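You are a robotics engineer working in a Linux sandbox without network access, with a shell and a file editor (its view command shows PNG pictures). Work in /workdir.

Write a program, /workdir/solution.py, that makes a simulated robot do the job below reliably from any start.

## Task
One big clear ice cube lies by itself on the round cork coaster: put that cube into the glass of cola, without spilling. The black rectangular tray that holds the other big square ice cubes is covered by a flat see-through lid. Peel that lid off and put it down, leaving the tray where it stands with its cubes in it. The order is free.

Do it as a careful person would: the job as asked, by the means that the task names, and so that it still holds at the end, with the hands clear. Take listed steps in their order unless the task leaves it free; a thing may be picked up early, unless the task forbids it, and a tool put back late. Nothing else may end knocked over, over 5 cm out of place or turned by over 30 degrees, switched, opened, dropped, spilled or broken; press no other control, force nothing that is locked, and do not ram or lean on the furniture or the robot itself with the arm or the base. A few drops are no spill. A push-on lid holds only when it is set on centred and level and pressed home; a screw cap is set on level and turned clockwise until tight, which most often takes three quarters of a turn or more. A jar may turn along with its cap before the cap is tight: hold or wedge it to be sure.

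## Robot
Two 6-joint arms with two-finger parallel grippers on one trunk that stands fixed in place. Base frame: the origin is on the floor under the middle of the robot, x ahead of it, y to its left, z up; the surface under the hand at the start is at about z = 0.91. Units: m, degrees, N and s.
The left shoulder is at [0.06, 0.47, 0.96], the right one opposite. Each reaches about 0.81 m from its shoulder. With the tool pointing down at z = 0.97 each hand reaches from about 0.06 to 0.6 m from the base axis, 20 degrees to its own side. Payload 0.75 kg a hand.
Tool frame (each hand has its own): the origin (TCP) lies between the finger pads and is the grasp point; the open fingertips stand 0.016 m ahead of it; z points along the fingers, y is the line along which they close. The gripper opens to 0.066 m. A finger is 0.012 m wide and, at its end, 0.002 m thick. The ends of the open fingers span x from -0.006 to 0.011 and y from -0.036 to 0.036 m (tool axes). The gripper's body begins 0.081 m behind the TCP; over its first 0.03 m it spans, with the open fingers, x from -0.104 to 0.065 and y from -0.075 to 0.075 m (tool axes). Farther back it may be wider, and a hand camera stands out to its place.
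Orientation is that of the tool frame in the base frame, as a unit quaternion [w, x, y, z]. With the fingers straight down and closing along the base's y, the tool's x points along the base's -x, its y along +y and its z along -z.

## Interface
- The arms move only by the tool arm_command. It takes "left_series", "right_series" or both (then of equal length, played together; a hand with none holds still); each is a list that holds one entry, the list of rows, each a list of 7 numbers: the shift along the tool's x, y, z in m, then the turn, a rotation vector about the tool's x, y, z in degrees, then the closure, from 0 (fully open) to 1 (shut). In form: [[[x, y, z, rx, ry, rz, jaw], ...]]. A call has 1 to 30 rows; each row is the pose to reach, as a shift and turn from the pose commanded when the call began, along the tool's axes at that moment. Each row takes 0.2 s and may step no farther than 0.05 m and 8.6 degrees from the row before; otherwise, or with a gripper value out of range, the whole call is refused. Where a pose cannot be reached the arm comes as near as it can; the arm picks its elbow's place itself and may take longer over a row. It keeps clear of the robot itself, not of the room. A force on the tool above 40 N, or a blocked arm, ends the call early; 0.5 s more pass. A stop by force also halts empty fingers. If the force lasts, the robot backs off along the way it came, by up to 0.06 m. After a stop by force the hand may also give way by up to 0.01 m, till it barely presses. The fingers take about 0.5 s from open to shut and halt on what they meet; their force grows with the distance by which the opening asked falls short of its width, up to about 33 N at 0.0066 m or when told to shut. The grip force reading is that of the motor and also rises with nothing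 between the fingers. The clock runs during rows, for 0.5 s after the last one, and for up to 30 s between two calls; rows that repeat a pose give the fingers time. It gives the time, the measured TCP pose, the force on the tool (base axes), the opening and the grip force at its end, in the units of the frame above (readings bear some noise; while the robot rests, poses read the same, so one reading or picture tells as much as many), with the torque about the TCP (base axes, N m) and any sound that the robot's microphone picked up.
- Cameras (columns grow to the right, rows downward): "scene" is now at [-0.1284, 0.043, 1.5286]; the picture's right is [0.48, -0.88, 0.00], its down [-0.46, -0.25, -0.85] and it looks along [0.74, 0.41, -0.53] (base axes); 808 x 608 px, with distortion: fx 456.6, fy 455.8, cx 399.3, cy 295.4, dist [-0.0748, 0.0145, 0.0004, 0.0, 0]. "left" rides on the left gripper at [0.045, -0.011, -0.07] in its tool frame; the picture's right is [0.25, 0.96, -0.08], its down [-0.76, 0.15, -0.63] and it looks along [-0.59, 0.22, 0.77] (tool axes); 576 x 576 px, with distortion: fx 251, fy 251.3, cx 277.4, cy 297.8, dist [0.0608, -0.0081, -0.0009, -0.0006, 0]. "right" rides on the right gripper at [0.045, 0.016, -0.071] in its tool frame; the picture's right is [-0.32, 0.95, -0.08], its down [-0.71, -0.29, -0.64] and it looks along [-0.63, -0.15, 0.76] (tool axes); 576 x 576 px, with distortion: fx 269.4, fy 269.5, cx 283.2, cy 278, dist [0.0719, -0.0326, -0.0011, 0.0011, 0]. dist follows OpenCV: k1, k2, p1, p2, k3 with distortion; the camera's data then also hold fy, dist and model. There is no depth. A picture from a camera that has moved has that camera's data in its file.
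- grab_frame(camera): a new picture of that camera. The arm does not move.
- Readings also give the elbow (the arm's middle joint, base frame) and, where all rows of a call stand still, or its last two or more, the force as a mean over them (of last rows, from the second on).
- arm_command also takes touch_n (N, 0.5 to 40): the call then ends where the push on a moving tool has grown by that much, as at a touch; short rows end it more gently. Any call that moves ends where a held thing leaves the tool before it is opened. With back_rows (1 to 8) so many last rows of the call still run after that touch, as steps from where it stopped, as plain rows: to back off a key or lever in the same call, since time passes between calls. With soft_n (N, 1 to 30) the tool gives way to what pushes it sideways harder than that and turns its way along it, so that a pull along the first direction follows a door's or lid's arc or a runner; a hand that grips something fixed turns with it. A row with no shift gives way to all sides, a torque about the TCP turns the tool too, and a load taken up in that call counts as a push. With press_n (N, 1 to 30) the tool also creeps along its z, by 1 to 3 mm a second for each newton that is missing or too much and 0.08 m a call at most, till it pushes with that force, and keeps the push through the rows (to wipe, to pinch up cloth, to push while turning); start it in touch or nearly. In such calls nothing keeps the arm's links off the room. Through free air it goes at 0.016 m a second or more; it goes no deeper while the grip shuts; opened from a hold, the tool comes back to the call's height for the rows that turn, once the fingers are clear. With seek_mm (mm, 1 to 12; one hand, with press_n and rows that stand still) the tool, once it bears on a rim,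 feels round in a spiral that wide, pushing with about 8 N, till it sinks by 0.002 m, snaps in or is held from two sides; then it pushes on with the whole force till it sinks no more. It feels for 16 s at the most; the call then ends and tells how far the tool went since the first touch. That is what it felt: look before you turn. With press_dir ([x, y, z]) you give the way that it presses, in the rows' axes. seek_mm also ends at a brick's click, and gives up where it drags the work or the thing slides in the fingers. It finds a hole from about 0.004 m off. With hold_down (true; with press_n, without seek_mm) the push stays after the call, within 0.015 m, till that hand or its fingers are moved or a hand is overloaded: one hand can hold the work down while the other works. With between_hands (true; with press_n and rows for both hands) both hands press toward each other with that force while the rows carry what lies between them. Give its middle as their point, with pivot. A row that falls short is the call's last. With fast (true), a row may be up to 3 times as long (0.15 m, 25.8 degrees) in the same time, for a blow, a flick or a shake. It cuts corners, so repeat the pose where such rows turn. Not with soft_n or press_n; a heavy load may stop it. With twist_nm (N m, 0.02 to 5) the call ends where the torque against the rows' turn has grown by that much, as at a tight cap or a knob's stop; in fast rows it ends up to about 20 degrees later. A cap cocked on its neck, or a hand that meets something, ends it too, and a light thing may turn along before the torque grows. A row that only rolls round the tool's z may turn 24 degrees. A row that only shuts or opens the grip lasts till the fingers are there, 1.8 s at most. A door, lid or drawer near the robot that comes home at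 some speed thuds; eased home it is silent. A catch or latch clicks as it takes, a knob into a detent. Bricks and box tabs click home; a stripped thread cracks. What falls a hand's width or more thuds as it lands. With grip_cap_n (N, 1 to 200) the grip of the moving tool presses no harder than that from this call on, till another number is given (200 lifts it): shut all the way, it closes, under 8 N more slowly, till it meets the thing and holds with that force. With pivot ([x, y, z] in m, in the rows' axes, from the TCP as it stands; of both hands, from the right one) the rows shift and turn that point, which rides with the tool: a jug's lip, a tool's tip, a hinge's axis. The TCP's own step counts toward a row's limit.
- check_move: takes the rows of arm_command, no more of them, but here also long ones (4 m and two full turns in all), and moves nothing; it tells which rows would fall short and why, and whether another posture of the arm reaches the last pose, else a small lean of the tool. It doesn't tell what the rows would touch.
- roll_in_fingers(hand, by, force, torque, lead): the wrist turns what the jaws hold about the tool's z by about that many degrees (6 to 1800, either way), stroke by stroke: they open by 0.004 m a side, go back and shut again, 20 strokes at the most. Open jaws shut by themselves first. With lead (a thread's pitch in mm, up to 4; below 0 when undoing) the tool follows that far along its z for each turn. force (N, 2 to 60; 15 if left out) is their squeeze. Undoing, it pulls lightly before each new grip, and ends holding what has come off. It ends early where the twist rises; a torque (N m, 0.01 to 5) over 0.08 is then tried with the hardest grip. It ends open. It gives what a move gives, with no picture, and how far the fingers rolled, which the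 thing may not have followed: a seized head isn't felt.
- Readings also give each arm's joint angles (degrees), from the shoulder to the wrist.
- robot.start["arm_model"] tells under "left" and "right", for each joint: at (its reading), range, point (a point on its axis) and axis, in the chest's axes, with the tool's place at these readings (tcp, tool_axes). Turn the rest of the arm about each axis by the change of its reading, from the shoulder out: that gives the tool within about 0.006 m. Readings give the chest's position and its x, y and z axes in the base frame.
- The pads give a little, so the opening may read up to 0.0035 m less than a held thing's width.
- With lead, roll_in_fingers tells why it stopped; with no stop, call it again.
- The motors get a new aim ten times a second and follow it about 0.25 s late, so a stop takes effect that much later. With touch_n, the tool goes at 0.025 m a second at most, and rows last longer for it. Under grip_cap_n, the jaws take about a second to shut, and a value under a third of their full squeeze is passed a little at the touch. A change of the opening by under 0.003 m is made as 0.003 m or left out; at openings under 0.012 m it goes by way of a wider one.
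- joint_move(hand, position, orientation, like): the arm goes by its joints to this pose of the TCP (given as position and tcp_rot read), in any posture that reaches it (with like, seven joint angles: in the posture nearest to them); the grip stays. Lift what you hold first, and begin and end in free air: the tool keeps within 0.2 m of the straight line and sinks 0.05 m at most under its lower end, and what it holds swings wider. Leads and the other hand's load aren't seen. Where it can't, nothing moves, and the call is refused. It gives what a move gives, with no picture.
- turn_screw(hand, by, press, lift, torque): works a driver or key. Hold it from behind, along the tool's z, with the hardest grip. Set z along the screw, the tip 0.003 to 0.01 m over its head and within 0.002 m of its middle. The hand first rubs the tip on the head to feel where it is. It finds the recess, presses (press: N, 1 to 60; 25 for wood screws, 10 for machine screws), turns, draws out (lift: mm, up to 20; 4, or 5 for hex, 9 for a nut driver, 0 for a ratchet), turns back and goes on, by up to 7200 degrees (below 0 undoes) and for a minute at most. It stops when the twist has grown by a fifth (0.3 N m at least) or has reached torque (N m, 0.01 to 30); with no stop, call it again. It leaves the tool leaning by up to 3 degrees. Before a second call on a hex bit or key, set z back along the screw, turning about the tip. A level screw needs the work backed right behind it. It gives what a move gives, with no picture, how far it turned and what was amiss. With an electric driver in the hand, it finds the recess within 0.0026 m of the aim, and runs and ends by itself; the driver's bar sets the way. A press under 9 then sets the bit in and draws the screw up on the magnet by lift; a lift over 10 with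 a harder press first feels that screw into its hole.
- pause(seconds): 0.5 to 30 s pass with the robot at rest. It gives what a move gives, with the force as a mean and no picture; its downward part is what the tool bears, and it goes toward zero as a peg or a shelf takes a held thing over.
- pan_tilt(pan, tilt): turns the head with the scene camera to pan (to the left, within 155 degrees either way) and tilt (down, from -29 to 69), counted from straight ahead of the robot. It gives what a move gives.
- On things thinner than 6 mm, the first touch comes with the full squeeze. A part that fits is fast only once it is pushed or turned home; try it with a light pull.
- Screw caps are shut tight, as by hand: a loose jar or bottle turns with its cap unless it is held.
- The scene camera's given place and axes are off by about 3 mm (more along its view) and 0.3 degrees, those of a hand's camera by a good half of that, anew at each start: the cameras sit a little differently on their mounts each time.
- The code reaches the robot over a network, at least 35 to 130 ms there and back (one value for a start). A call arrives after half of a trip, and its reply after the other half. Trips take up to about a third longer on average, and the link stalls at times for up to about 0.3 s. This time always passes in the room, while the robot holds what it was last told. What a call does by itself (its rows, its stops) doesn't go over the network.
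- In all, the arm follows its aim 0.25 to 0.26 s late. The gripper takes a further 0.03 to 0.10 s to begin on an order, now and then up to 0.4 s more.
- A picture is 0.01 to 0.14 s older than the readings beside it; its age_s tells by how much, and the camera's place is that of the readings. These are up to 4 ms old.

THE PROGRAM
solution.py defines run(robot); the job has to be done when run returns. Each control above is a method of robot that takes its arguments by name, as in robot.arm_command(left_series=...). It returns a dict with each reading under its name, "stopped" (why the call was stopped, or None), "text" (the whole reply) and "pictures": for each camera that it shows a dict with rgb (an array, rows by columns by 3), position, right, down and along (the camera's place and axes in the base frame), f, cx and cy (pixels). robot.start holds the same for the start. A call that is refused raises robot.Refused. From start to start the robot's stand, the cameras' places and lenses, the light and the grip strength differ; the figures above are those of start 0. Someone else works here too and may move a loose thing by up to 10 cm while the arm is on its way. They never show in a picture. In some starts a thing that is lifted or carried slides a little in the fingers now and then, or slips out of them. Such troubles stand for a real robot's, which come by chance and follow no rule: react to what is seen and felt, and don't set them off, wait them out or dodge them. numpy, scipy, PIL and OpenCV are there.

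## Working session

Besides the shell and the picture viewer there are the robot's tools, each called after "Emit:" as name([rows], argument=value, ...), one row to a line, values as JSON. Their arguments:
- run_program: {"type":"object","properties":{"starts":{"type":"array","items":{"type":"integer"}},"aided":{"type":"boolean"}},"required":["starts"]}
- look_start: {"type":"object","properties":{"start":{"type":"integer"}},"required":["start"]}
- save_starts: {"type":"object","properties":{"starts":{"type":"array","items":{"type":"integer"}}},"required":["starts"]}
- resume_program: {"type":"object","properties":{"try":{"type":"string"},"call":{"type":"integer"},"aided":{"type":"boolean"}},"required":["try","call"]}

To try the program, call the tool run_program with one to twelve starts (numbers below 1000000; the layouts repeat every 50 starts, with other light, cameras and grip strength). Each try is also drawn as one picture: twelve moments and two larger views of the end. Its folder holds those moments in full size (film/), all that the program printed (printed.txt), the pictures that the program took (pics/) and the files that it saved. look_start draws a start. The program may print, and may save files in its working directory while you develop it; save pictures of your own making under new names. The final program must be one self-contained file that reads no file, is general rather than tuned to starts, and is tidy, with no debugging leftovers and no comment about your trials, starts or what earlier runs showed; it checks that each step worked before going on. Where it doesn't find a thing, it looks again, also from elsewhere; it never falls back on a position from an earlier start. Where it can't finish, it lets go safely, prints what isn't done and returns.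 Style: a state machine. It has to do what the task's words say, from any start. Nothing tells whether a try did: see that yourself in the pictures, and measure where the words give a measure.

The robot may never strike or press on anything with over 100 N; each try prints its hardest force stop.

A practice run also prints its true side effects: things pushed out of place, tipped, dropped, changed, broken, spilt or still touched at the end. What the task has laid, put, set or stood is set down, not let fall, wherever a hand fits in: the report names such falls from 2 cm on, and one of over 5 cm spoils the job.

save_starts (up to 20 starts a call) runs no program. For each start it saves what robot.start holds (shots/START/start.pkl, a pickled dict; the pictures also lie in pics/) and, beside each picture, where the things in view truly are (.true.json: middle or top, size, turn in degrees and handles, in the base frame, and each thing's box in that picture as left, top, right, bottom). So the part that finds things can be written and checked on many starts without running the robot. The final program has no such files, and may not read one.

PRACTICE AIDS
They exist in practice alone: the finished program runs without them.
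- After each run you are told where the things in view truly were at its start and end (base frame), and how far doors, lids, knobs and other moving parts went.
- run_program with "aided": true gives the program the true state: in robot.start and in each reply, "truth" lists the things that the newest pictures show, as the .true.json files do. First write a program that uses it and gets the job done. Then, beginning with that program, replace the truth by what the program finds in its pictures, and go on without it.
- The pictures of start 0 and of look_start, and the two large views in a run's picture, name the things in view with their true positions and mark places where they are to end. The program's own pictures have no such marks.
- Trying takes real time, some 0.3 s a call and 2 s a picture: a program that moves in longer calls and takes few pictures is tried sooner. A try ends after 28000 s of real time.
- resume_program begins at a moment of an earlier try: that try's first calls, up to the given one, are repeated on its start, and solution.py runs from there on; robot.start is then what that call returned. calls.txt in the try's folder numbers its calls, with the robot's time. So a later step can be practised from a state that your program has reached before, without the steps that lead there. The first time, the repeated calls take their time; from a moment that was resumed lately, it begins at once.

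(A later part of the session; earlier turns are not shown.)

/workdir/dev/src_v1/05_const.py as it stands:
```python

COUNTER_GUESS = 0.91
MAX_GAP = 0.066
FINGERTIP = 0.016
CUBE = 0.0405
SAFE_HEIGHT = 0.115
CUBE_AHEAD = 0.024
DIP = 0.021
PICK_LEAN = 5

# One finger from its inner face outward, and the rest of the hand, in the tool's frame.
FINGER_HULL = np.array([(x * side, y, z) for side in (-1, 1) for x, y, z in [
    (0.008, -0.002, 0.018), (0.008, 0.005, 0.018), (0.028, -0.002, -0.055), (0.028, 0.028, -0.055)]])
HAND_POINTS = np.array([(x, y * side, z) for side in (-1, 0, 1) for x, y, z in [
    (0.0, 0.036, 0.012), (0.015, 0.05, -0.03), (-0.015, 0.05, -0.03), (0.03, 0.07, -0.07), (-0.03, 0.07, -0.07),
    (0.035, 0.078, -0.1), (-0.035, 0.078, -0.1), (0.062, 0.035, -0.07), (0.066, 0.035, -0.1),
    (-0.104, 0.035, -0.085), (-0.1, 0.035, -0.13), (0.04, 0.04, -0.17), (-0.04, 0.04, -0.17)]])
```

```bash
cd /workdir && wc -l src/*.py && cat src/00_head.py src/05_const.py src/10_geom.py src/20_arm.py
```

```text
   12 src/00_head.py
   15 src/05_const.py
   78 src/10_geom.py
  188 src/20_arm.py
  157 src/30_view.py
  265 src/40_things.py
  189 src/50_bench.py
  383 src/60_job.py
 1287 total
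"""Puts the ice cube from the coaster into the cola and peels the lid off the ice tray."""
import itertools
import time
from contextlib import suppress
from enum import Enum, auto
from functools import cached_property

import cv2
import numpy as np
from scipy import ndimage
from scipy.spatial.transform import Rotation


COUNTER_GUESS = 0.91  # until the cameras have measured it
SAFE_HEIGHT = 0.115   # over the counter
MAX_GAP = 0.066
FINGERTIP = 0.016     # ahead of the TCP
CUBE = 0.0405
CUBE_AHEAD = 0.019    # the middle of the held cube, ahead of the TCP

# One finger from its inner face outward, and the rest of the hand, in the tool's frame.
FINGER_HULL = np.array([(x * side, y, z) for side in (-1, 1) for x, y, z in [
    (0.008, -0.002, 0.018), (0.008, 0.005, 0.018), (0.028, -0.002, -0.055), (0.028, 0.028, -0.055)]])
HAND_POINTS = np.array([(x, y * side, z) for side in (-1, 0, 1) for x, y, z in [
    (0.0, 0.036, 0.012), (0.015, 0.05, -0.03), (-0.015, 0.05, -0.03), (0.03, 0.07, -0.07), (-0.03, 0.07, -0.07),
    (0.035, 0.078, -0.1), (-0.035, 0.078, -0.1), (0.062, 0.035, -0.07), (0.066, 0.035, -0.1),
    (-0.104, 0.035, -0.085), (-0.1, 0.035, -0.13), (0.04, 0.04, -0.17), (-0.04, 0.04, -0.17)]])

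# ---------------------------------------------------------------- geometry

UP = np.array([0.0, 0.0, 1.0])
SIDES = np.array([[1.0, 0, 0], [0, 1, 0], [-1, 0, 0], [0, -1, 0]])


def vec(*values):
    return np.array(values, float)


def unit(v):
    return v / (np.linalg.norm(v, axis=-1, keepdims=True) + 1e-12)


def turn(rotvec):
    """Rotation matrix of a rotation vector in radians."""
    return cv2.Rodrigues(np.array(rotvec, float).reshape(3, 1))[0]


def rotvec_of(matrix):
    return Rotation.from_matrix(matrix).as_rotvec()


def rot_z(degrees):
    return turn([0, 0, np.radians(degrees)])


def orthonormal(matrix):
    u, _, vt = np.linalg.svd(np.array(matrix, float))
    return u @ vt


def heading(v):
    return float(np.degrees(np.arctan2(v[1], v[0])))


def wrap(angle, period):
    return (angle + period / 2) % period - period / 2


def ramp(values, low, high):
    return np.clip((values - low) / (high - low), 0, 1)


def tool_axes(yaw, lean=0.0, roll=0.0):
    """Fingers down, then rolled about themselves, then swung out by lean toward the heading yaw."""
    return rot_z(yaw) @ turn([0, -np.radians(lean), 0]) @ np.diag([-1.0, 1.0, -1.0]) @ rot_z(roll)


class Pose:
    """A rigid placement; a @ b places b, a pose or points, in the frame a."""

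    def __init__(self, p=(0, 0, 0), R=None):
        self.p = np.array(p, float)
        self.R = np.eye(3) if R is None else R

    def __matmul__(self, other):
        if isinstance(other, Pose):
            return Pose(self.p + self.R @ other.p, self.R @ other.R)
        return np.asarray(other, float) @ self.R.T + self.p

    def inv(self):
        return Pose(-self.R.T @ self.p, self.R.T)

    def shifted(self, by):
        return Pose(self.p + by, self.R)

    def levelled(self, z):
        return Pose([*self.p[:2], z], rot_z(heading(self.R[:, 0])))

    def toward(self, other, share):
        return Pose(self.p + share * (other.p - self.p), turn(share * rotvec_of(other.R @ self.R.T)) @ self.R)

    def distance(self, other):
        """Metres and degrees between two poses."""
        return np.linalg.norm(other.p - self.p), np.degrees(np.linalg.norm(rotvec_of(other.R @ self.R.T)))


# ---------------------------------------------------------------- the arm

class Setback(Exception):
    """A step did not work."""


class DeadEnd(Setback):
    """A thing is not where it was looked for, or the hand has no way there."""


class Chain:
    """Kinematics of one arm, from the robot's own model."""

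    def __init__(self, start, hand):
        model = start["arm_model"][hand]
        chest = Pose(start["chest position"], np.array(start["chest axes"], float).T)
        self.joints = [i for i, (low, high) in enumerate(model["range"]) if high > low]
        self.rest = np.radians(model["at"])[self.joints]
        self.limits = np.radians(model["range"])[self.joints]
        self.points = chest @ np.array(model["point"])[self.joints]
        self.axes = unit(np.array(model["axis"])[self.joints] @ chest.R.T)
        self.tool = chest @ Pose(model["tcp"], orthonormal(np.array(model["tool_axes"]).T))
        self.shoulder = self.points[1]

    def frames(self, q):
        """The tool's pose and each joint's point and axis."""
        link, points, axes = Pose(), [], []
        for axis, point, angle in zip(self.axes, self.points, q - self.rest):
            points.append(link @ point)
            axes.append(link.R @ axis)
            R = turn(axis * angle)
            link = link @ Pose(point - R @ point, R)
        return link @ self.tool, np.array(points), np.array(axes)

    def pose(self, q):
        return self.frames(q)[0]

    def solve(self, goal, q, margin=4.0):
        """Joint angles near q that reach the goal with some degrees to spare, or None."""
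        q = np.array(q, float)
        for _ in range(40):
            tool, points, axes = self.frames(q)
            miss = np.r_[goal.p - tool.p, rotvec_of(goal.R @ tool.R.T)]
            if np.abs(miss).max() < 2e-5:
                room = np.minimum(q - self.limits[:, 0], self.limits[:, 1] - q)
                return q if np.degrees(room.min()) >= margin else None
            J = np.r_[np.cross(axes, tool.p - points).T, axes.T]
            step = np.linalg.solve(J.T @ J + 1e-6 * np.eye(6), J.T @ miss)
            q += step * min(1.0, 0.4 / np.abs(step).max())
        return None

    def posture(self, goal, elbow=28.0):
        """Joint angles that reach the goal with the wrist bent down and the elbow by that many degrees, or None."""
        wrist = goal @ (self.tool.inv() @ self.points[4])
        q = np.radians([heading(wrist - self.shoulder) * self.axes[0, 2], 30, 70, 0, 50, 0])
        twist = self.pose(q).R.T @ goal.R
        q[5] = np.arctan2(twist[1, 0] - twist[0, 1], twist[0, 0] + twist[1, 1]) * (self.axes[5] @ self.tool.R[:, 2])
        q = self.solve(goal, q)
        fits = q is not None and np.degrees(q[2]) >= elbow and np.degrees(q[4]) >= 6 and abs(q[3]) < 2.2
        return q if fits else None


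class Arm:
    """Moves one hand along straight lines, leading each joint by its sag and friction."""

    def __init__(self, robot, hand):
        self.robot, self.hand = robot, hand
        self.chain = Chain(robot.start, hand)
        self.reading = robot.start
        self.opening = min(self.gap, MAX_GAP)
        self.forget_commands()

    @property
    def pose(self):
        w, x, y, z = self.reading[self.hand + "_tcp_rot"]
        return Pose(self.reading[self.hand + "_position"], Rotation.from_quat([x, y, z, w]).as_matrix())

    @property
    def gap(self):
        return self.reading[self.hand + "_finger_gap"]

    @property
    def angles(self):
        coarse = np.radians(self.reading[self.hand + "_joint angles"])[self.chain.joints]
        fine = self.chain.solve(self.pose, coarse, margin=-5)
        return fine if fine is not None and np.abs(fine - coarse).max() < 0.02 else coarse

    @property
    def aim(self):
        return self.chain.pose(self.q)

    def forget_commands(self):
        self.q = self.angles
        self.slack = np.zeros(6)
        self.commanded = self.chain.pose(self.q + self.lead(self.q, self.slack))

    def lead(self, q, slack):
        """How far the command has to be ahead of the joints; slack is -1..1 within their friction."""
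        points = self.chain.frames(q)[1]
        load = (points[2] - points[1]) @ unit((points[4] - points[1]) * [1, 1, 0])
        sag = vec(0, -0.82 - 3.3 * load, -0.45, 0, 0, 0)
        friction = vec(0.15, 0.8 + 2.2 * load, 0.42, 0.13, 0.22, 0.15)
        return np.radians(sag + friction * slack)

    def plan(self, goals, step=0.025, q=None):
        """Joint angles row by row through the goals, or None where the arm cannot follow."""
        q = self.q if q is None else q
        here, path = self.chain.pose(q), []
        for goal in goals:
            metres, degrees = here.distance(goal)
            count = int(max(1, np.ceil(metres / step), np.ceil(degrees / 5)))
            for i in range(1, count + 1):
                nxt = self.chain.solve(here.toward(goal, i / count), q)
                if nxt is None or np.abs(nxt - q).max() > 1.0:
                    return None
                parts = int(max(1, np.ceil(np.abs(nxt - q).max() / 0.14)))
                path += [q + (nxt - q) * k / parts for k in range(1, parts + 1)]
                q = nxt
            here = goal
        return path

    def follow(self, path, opening=None, rest=2, **options):
        """Runs a path of joint angles; opening is one gap or one for each row."""
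        gaps = np.broadcast_to(self.opening if opening is None else opening, len(path))
        path, gaps = list(path) + [path[-1]] * rest, list(gaps) + [gaps[-1]] * rest
        rows, last = [], self.commanded
        for i, q in enumerate(path):
            ahead = path[min(i + 1, len(path) - 1)] - self.q
            self.slack = np.clip(self.slack + np.degrees(ahead) / 0.2, -1, 1)
            self.q = q
            pose = self.chain.pose(q + self.lead(q, self.slack))
            metres, degrees = last.distance(pose)
            parts = int(max(1, np.ceil(metres / 0.048), np.ceil(degrees / 7.5)))
            rows += [(last.toward(pose, k / parts), gaps[i]) for k in range(1, parts + 1)]
            last = pose
        while rows:
            count = min(30, len(rows))
            while count > 1 and max(self.commanded.distance(pose)[1] for pose, _ in rows[:count]) > 80:
                count -= 1
            self.send(rows[:count], **options)
            rows = rows[count:]

    def send(self, rows, **options):
        origin, series = self.commanded.inv(), []
        for pose, gap in rows:
            step = origin @ pose
            closure = np.clip(1 - gap / MAX_GAP, 0, 1)
            series.append([float(v) for v in (*step.p, *np.degrees(rotvec_of(step.R)), closure)])
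        self.reading = self.robot.arm_command(**{self.hand + "_series": [series]}, **options)
        self.commanded, self.opening = rows[-1]
        metres, degrees = self.pose.distance(self.commanded)
        if self.reading["stopped"] or metres > 0.07 or degrees > 12:
            self.forget_commands()
            raise Setback(f"the {self.hand} arm was stopped: {self.reading['stopped'] or 'it fell short'}")

    def move(self, *goals, step=0.025, **options):
        path = self.plan(goals, step)
        if path is None:
            raise Setback(f"the {self.hand} arm cannot reach {goals[-1].p.round(3)}")
        self.follow(path, **options)

    def swing(self, *postures, step=0.08, **options):
        """Goes through the postures by the joints, easing in and out."""
        corners = np.array([self.q, *postures])
        way = np.r_[0, np.cumsum(np.abs(np.diff(corners, axis=0)).max(axis=1) + 1e-9)]
        marks = way[-1] * (1 - np.cos(np.linspace(0, np.pi, int(1.4 * way[-1] / step) + 4)[1:])) / 2
        self.follow(np.transpose([np.interp(marks, way, joint) for joint in corners.T]), **options)

    def take_hold(self):
        """Commands the arm to where it is, so that the commanded pose is known exactly."""
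        self.forget_commands()
        commanded = self.commanded
        x, y, z, w = (float(v) for v in Rotation.from_matrix(commanded.R).as_quat())
        self.reading = self.robot.joint_move(hand=self.hand, position=commanded.p.tolist(), orientation=[w, x, y, z],
                                             like=[float(v) for v in self.reading[self.hand + "_joint angles"]])
        self.forget_commands()
        if not self.reading["stopped"]:
            self.commanded = commanded

    def grip(self, opening, rows=4, **options):
        self.send([(self.commanded, opening)] * rows, **options)

    def wait(self, seconds):
        self.reading = self.robot.pause(seconds=seconds)

    def look(self):
        return View(self.robot.grab_frame(camera=self.hand)["pictures"][self.hand], self.pose, self.gap)
```

```bash
cd /workdir && cat src/60_job.py
```

```text
# ---------------------------------------------------------------- the job

# Ways of the lower fingertip: mm along the tray and above its top, and the hand's lean in degrees.
LID_SIGHTS = [(-140, 100, 55), (-120, 45, 55), (-112, -5, 55)]
LID_PEEL = [(-58, 30, 55), (-47, 38, 52), (-35, 42, 50), (-35, 50, 50), (-35, 55, 50), (-35, 59, 50), (-18, 61, 50),
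            (0, 63, 50), (0, 70, 50), (0, 75, 50), (0, 80, 50), (0, 85, 50), (0, 90, 50), (2, 96, 50), (5, 102, 52),
            (9, 108, 55), (15, 114, 58), (24, 120, 62), (34, 127, 66), (42, 136, 70), (42, 148, 70), (35, 165, 72)]
# The same about the place on the counter where the lid is to lie.
LID_LAY = [(10, 170, 52), (10, 135, 50), (0, 110, 48), (-25, 85, 45), (-50, 55, 43), (-65, 30, 40), (-72, 18, 38)]
LID_LEAVE = [(-75, 14, 25), (-82, 16, 20), (-100, 50, 20)]


def lip_pose(frame, x, z, lean, gap=0.0):
    """The hand with one finger over the other and the lower one's tip at x, z (mm) of the frame."""
    R = tool_axes(0, lean, 90)
    return frame @ Pose(vec(x, 0, z) / 1000 - R @ [0, -gap / 2, FINGERTIP], R)


def backed(hand, by):
    return hand @ Pose([0, 0, -by])


def pointing(point, R, back):
    """The hand with these axes, that far back from a point."""
    return backed(Pose(point, R), back)


class State(Enum):
    BEGIN = auto()
    CHOOSE = auto()
    FIND_CUBE = auto()
    SEEK_CUBE = auto()
    TAKE_CUBE = auto()
    FIND_GLASS = auto()
    RELEASE_CUBE = auto()
    CALM_COLA = auto()
    CHECK_GLASS = auto()
    FIND_TRAY = auto()
    CATCH_LID = auto()
    PEEL_LID = auto()
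    LAY_LID = auto()
    CHECK_TRAY = auto()
    BACK_OFF = auto()
    LET_GO = auto()
    RETIRE = auto()
    END = auto()


AFTER_SETBACK = {State.BACK_OFF: State.CHOOSE, State.LET_GO: State.RETIRE, State.RETIRE: State.END}


class Job:
    """The state machine. Each state is the method of its name, which returns the next state or raises Setback."""

    def __init__(self, robot):
        self.robot, self.bench = robot, Bench(robot)
        self.arm = self.bench.arm
        self.cube_tries, self.lid_tries = 7, 5
        self.cube_done = self.lid_off = self.lid_laid = False
        self.stray = None                # the cube, once it is looked for off the coaster
        self.seen = self.votes = None    # the latest sight of the coaster or the stray cube
        self.cube = None                 # the cube's pose by that sight
        self.grasp = self.held = None    # the hand where it took the cube, and the cube in the hand
        self.rim = self.axes = None      # the latest sight of the glass, and the hand's axes over it
        self.top = self.watch = None     # the latest sight of the tray
        self.covered = None              # the tray's place, chinks and cubes before the lid is touched

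    def run(self):
        state = State.BEGIN
        while state is not State.END:
            try:
                state = getattr(self, state.name.lower())()
            except (Setback, self.robot.Refused) as trouble:
                print(f"{state.name}: {trouble}")
                state = AFTER_SETBACK.get(state, State.BACK_OFF)
        if not self.cube_done:
            print("Not done: the ice cube is not in the cola.")
        if not self.lid_laid:
            print(f"Not done: the lid is not {'put down' if self.lid_off else 'peeled off'}.")

    def begin(self):
        self.arm.take_hold()
        self.bench.watcher.take_hold()
        self.bench.park(self.bench.watcher)
        return State.CHOOSE

    def choose(self):
        bench = self.bench
        if self.axes is not None and not self.holds_cube():
            return State.CHECK_GLASS
        if not self.cube_done and self.cube_tries > 0:
            self.cube_tries -= 1
            bench.survey(bench.coaster, bench.glass)
            return State.FIND_GLASS if self.holds_cube() else State.FIND_CUBE
        if not self.lid_laid and self.lid_tries > 0 and not self.holds_cube():
            self.lid_tries -= 1
            if not self.lid_off:
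                bench.survey(bench.tray)
                return State.FIND_TRAY
            if self.holds_lid():
                return State.LAY_LID
        return State.LET_GO

    # ------------------------------------------------------------ the cube

    def holds_cube(self):
        return abs(self.arm.gap - CUBE) < 0.004 and self.arm.opening < self.arm.gap - 0.0015

    def see_cube(self):
        """Places the cube by one more picture and tells whether that is beyond doubt."""
        before = self.seen
        view, self.seen = self.bench.sight(self.stray or self.bench.coaster, before)
        shift = np.inf if before is None else np.linalg.norm(self.seen.p - before.p)
        if self.stray:
            self.cube = self.seen
            return shift < 0.012
        if shift > 0.025:
            self.votes = CubeVotes()
        self.votes.add(view, self.seen)
        on_coaster, score, lead = self.votes.best()
        self.cube, count = self.seen @ on_coaster, self.votes.count
        return count > 1 and score > 0.1 + 0.2 / count and lead > 0.16 / count

    def close_in(self, middle):
        """Looks for the cube at a place from ever nearer and from both sides; tells whether it is there."""
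        bench, self.seen = self.bench, None
        for swing, back in ((0, 0.1), (0, 0.06), (25, 0.06), (-25, 0.06)):
            options = [(lean + abs(yaw - swing), pointing(middle, tool_axes(bench.bearing(middle) + yaw, lean), back))
                       for lean in range(5, 66, 5) for yaw in (swing, swing / 2)]
            bench.shift_to(bench.easiest(options, lambda hand: [hand], bench.coaster))
            if self.see_cube():
                return True
            middle = self.cube.p if self.stray else self.seen.p + CUBE / 2 * UP
        return False

    def find_cube(self):
        self.stray = None
        return State.TAKE_CUBE if self.close_in(self.bench.coaster.pose.p + CUBE / 2 * UP) else State.SEEK_CUBE

    def seek_cube(self):
        self.stray = StrayCube()
        for place in self.bench.newcomers()[:4]:
            self.stray.pose = Pose(place)
            with suppress(DeadEnd):
                if self.close_in(place):
                    return State.TAKE_CUBE
        raise Setback("the ice cube is nowhere to be seen")

    def take_cube(self):
        """Takes the cube by two faces, as upright as the arm allows; skewed fingers go deeper and turn it."""
        arm, bench, cube = self.arm, self.bench, self.cube
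        level = np.eye(3) if self.stray else self.seen.R
        bearing = bench.bearing(cube.p)
        faces = [wrap(heading(axis) + quarter - bearing, 360)
                 for axis in cube.R.T if abs(axis[2]) < 0.4 for quarter in (-90, 90)]
        options = []
        for face, skew, lean in itertools.product(faces, range(0, 25, 3), range(5, 61, 5)):
            R = level @ tool_axes(bearing + face - np.sign(face) * skew, lean)
            ahead = CUBE_AHEAD - 0.0007 * min(skew, 9)
            options.append((lean + 2.5 * skew + 0.1 * abs(face), pointing(cube.p, R, ahead)))
        grasp = bench.easiest(options, lambda hand: [backed(hand, by) for by in (0, 0.022, 0.045)], bench.coaster)
        bench.shift_to(backed(grasp, 0.045))
        self.see_cube()
        metres, degrees = cube.distance(self.cube)
        if metres > 0.025 or abs(wrap(degrees, 90)) > 20:
            raise Setback("the ice cube does not lie as it seemed to")
        self.grasp = grasp.shifted(self.cube.p - cube.p)
        x, _, z = min(cube.R.T @ grasp.R, key=lambda axis: abs(axis[1]))
        self.held = Pose(grasp.inv() @ cube.p, turn([0, np.arctan2(x, z), 0]))
        arm.move(backed(self.grasp, 0.028), self.grasp, step=0.008)
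        arm.grip(0, rows=5, grip_cap_n=12)
        if not self.holds_cube():
            raise Setback("the fingers did not close on the cube's faces")
        arm.move(backed(self.grasp, 0.01).shifted(0.015 * UP), step=0.008)
        return State.FIND_GLASS

    def over_glass(self, height, point=(0, 0, FINGERTIP)):
        """The hand with a point of the tool that high over the middle of the rim."""
        return Pose(self.rim.p + height * UP - self.axes @ point, self.axes)

    def find_glass(self):
        arm, bench, glass = self.arm, self.bench, self.bench.glass
        self.rim, before = glass.pose, None
        for height in (0.06, 0.035, 0.035, 0.035):
            ends = [self.rim.p + z * UP for z in (height, -0.04)]
            options = [(1.5 * lean, tool_axes(bench.bearing(self.rim.p), lean)) for lean in range(0, 51, 3)]
            self.axes = bench.easiest(options, lambda axes: [pointing(end, axes, CUBE_AHEAD) for end in ends], glass)
            if before is None:
                bench.travel(arm, self.over_glass(height, self.held.p), hanging=0.045)
            else:
                arm.move(self.over_glass(height, self.held.p), step=0.012)
            if not self.holds_cube():
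                raise Setback("the cube has slipped out of the fingers")
            view, self.rim = bench.sight(glass, before)
            if before and np.linalg.norm(before.p - self.rim.p) < 0.008:
                self.held.p = held_cube(view, self.held)
                return State.RELEASE_CUBE
            before = self.rim
        raise Setback("the views of the glass do not agree")

    def steady_cube(self, *gaps):
        """The fingers go through these gaps, hold the cube down until the cola is calm, and let it up slowly."""
        arm = self.arm
        down = [arm.q] + arm.plan([self.over_glass(-0.04)], 0.014)
        arm.follow([arm.q] * len(gaps) + down, [*gaps] + [0.012] * len(down), rest=12, grip_cap_n=200)
        arm.move(self.over_glass(-0.004), step=0.0013)

    def release_cube(self):
        """Left to itself, a cube this big can go on rocking until the cola slops over, so it is steadied at once."""
        arm = self.arm
        arm.move(*(self.over_glass(height, self.held.p) for height in (0.03, 0.002 - self.held.p[2])), step=0.005)
        arm.grip(arm.gap - 0.0025, rows=1)
        self.steady_cube(CUBE + 0.0055, 0.012)
        return State.CALM_COLA

    def calm_cola(self):
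        calm = 0
        for _ in range(8):
            waves = self.bench.glass.waves([self.arm.look() for _ in range(3)], self.rim)
            calm = calm + 1 if waves < 0.04 else 0
            if calm == 2:
                break
            if waves > 0.4:
                self.steady_cube()
            time.sleep(0.3)
        self.arm.move(self.over_glass(0.015), step=0.008)
        return State.CHECK_GLASS

    def check_glass(self):
        glass, post, self.axes = self.bench.glass, self.over_glass(0.04), None
        self.bench.travel(self.arm, post)
        self.arm.grip(MAX_GAP, rows=1)
        view = self.arm.look()
        if glass.ice_shown(view, glass.match(view, [self.rim]) or self.rim) > 0.9:
            self.cube_done, glass.level = True, glass.iced_level
        return State.CHOOSE

    # ------------------------------------------------------------ the lid

    def holds_lid(self):
        return self.arm.opening == 0 and 0.0008 < self.arm.gap < 0.0036

    def view_tray(self):
        """The tray's place, the blackness of its chinks and the number of cubes in it."""
        bench = self.bench
        bench.travel(self.arm, lip_pose(bench.tray.pose, *LID_SIGHTS[0], MAX_GAP), opening=MAX_GAP, grip_cap_n=200)
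        view, self.top = bench.sight(bench.tray)
        return (self.top.p, *bench.tray.inspect(view, self.top))

    def find_tray(self):
        shown = self.view_tray()
        self.covered = self.covered or shown
        if np.sum(shown[1] > self.covered[1] + 0.4) >= 5:
            self.lid_off = True
            return State.CHOOSE
        self.watch = TrayWatch(self.bench)
        return State.CATCH_LID

    def tip(self, x, z):
        return lip_pose(self.top, x, z, 55, 0.03)

    def catch_lid(self):
        """The lower finger slides up the tray's end wall and past its flange, taking the lid's lip along."""
        arm, bench = self.arm, self.bench
        for wall in (-79, -77, -80):
            for sight in LID_SIGHTS[1:]:
                arm.move(lip_pose(self.top, *sight, MAX_GAP), opening=MAX_GAP)
                before, self.top = self.top, bench.sight(bench.tray, self.top)[1]
                if np.linalg.norm(before.p - self.top.p) > 0.025:
                    raise Setback("the tray has been moved")
            arm.move(self.tip(-100, -15), opening=0.03, step=0.008)
            self.watch.note_rest()
            arm.move(self.tip(wall, -15), step=0.003)
            for more in range(5):
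                arm.move(self.tip(wall - 0.5 * more, 15 + 3 * more), step=0.001, rest=5)
                if (self.watch.pitch() or 0) < 2.2:
                    break
            for _ in range(2):
                arm.move(self.tip(-67, 10), opening=0.03, step=0.003)
                arm.move(lip_pose(self.top, -66, 16, 55), opening=0, rest=4)
                if arm.gap < 0.0036:
                    break
            if self.holds_lid():
                return State.PEEL_LID
            arm.move(self.tip(-67, 10), opening=0.03, rest=3)
            arm.move(self.tip(-72, 4), self.tip(-105, 4), step=0.004)
        raise Setback("the lid's lip does not come between the fingers")

    def peel_lid(self):
        """Pulls the lid up and over in small steps, and waits for it to give wherever the tray begins to rise."""
        arm, patience = self.arm, 400
        for waypoint in LID_PEEL:
            arm.move(lip_pose(self.top, *waypoint), step=0.002)
            for _ in range(15):
                if not self.holds_lid():
                    raise Setback("the lid has slipped out of the fingers")
                pitch = self.watch.pitch()
                if pitch is None:
                    arm.wait(15)
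                if abs(pitch or 0) < 3 or patience <= 0:
                    break
                arm.wait(6)
                patience -= 6
        self.lid_off = True
        return State.LAY_LID

    def lid_place(self):
        """A frame on bare counter, on the arm's side of the tray, in which the lid can be laid."""
        bench = self.bench
        views = [bench.overviews[-1], bench.head_view()]
        sheet = np.array([[(x, y, 0) for x in np.linspace(-0.1, 0.13, 24)] for y in np.linspace(-0.065, 0.065, 14)])
        options = []
        for x, y, swing in itertools.product(np.arange(-0.06, 0.13, 0.02), np.arange(0.14, 0.43, 0.02), (-25, 0, 25)):
            middle = bench.foot(bench.tray.pose @ vec(x, y, 0))
            place = Pose(middle, rot_z(bench.bearing(middle) + swing))
            room = bench.clearance(place @ sheet)
            if room > 0.02:
                cost = 100 * np.hypot(x, y) + 0.2 * abs(swing) + 500 * max(0, 0.05 - room)
                options.append((cost + 60 * (1 - bench.bare_share(place @ sheet, views)), place))
        return bench.easiest(options, lambda frame: [lip_pose(frame, *point) for point in LID_LAY + LID_LEAVE])

    def lay_down(self, place):
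        """Sets the hanging lid on its far edge, draws it out flat and slips the lower finger from under it."""
        arm = self.arm
        self.bench.travel(arm, lip_pose(place, *LID_LAY[0]), hanging=0.15, step=0.05)
        if not self.holds_lid():
            raise Setback("the lid has slipped out of the fingers")
        arm.move(*(lip_pose(place, *point) for point in LID_LAY[1:]), step=0.006)
        arm.move(lip_pose(place, *LID_LAY[-1], 0.024), opening=0.024, step=0.004, rest=3)
        arm.move(*(lip_pose(place, *point, 0.024) for point in LID_LEAVE), step=0.004)

    def lay_lid(self):
        self.lay_down(self.lid_place())
        self.arm.grip(0, rows=1)
        if self.holds_lid():
            raise Setback("the lid clings to the fingers")
        self.lid_laid = True
        return State.CHECK_TRAY

    def check_tray(self):
        place, _, cubes = self.view_tray()
        if np.linalg.norm(place - self.covered[0]) > 0.05:
            print("The tray no longer stands where it stood.")
        if cubes < self.covered[2]:
            print("Not all of the cubes are to be seen in the tray.")
        return State.CHOOSE

    # ------------------------------------------------------------ leaving

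    def back_off(self):
        arm = self.arm
        arm.take_hold()
        self.bench.watcher.take_hold()
        self.lid_off = self.lid_laid or self.lid_off and self.holds_lid()
        if not self.holds_cube() and not self.lid_off:
            arm.grip(min(arm.gap + 0.008, MAX_GAP), rows=1)
        arm.move(backed(arm.aim, 0.04), step=0.008)
        return State.CHOOSE

    def let_go(self):
        """What is still in the hand goes back to where it was taken from."""
        arm = self.arm
        if self.holds_cube():
            clear = backed(self.grasp, 0.02).shifted(0.02 * UP)
            self.bench.travel(arm, clear, hanging=0.045)
            arm.move(self.grasp, step=0.005)
            arm.grip(MAX_GAP, rows=1)
            arm.move(clear, step=0.008)
            return State.CHOOSE
        if self.holds_lid():
            self.lay_down(self.top)
        return State.RETIRE

    def retire(self):
        self.bench.park(self.bench.watcher)
        self.bench.park(self.arm)
        return State.END


def run(robot):
    Job(robot).run()
```

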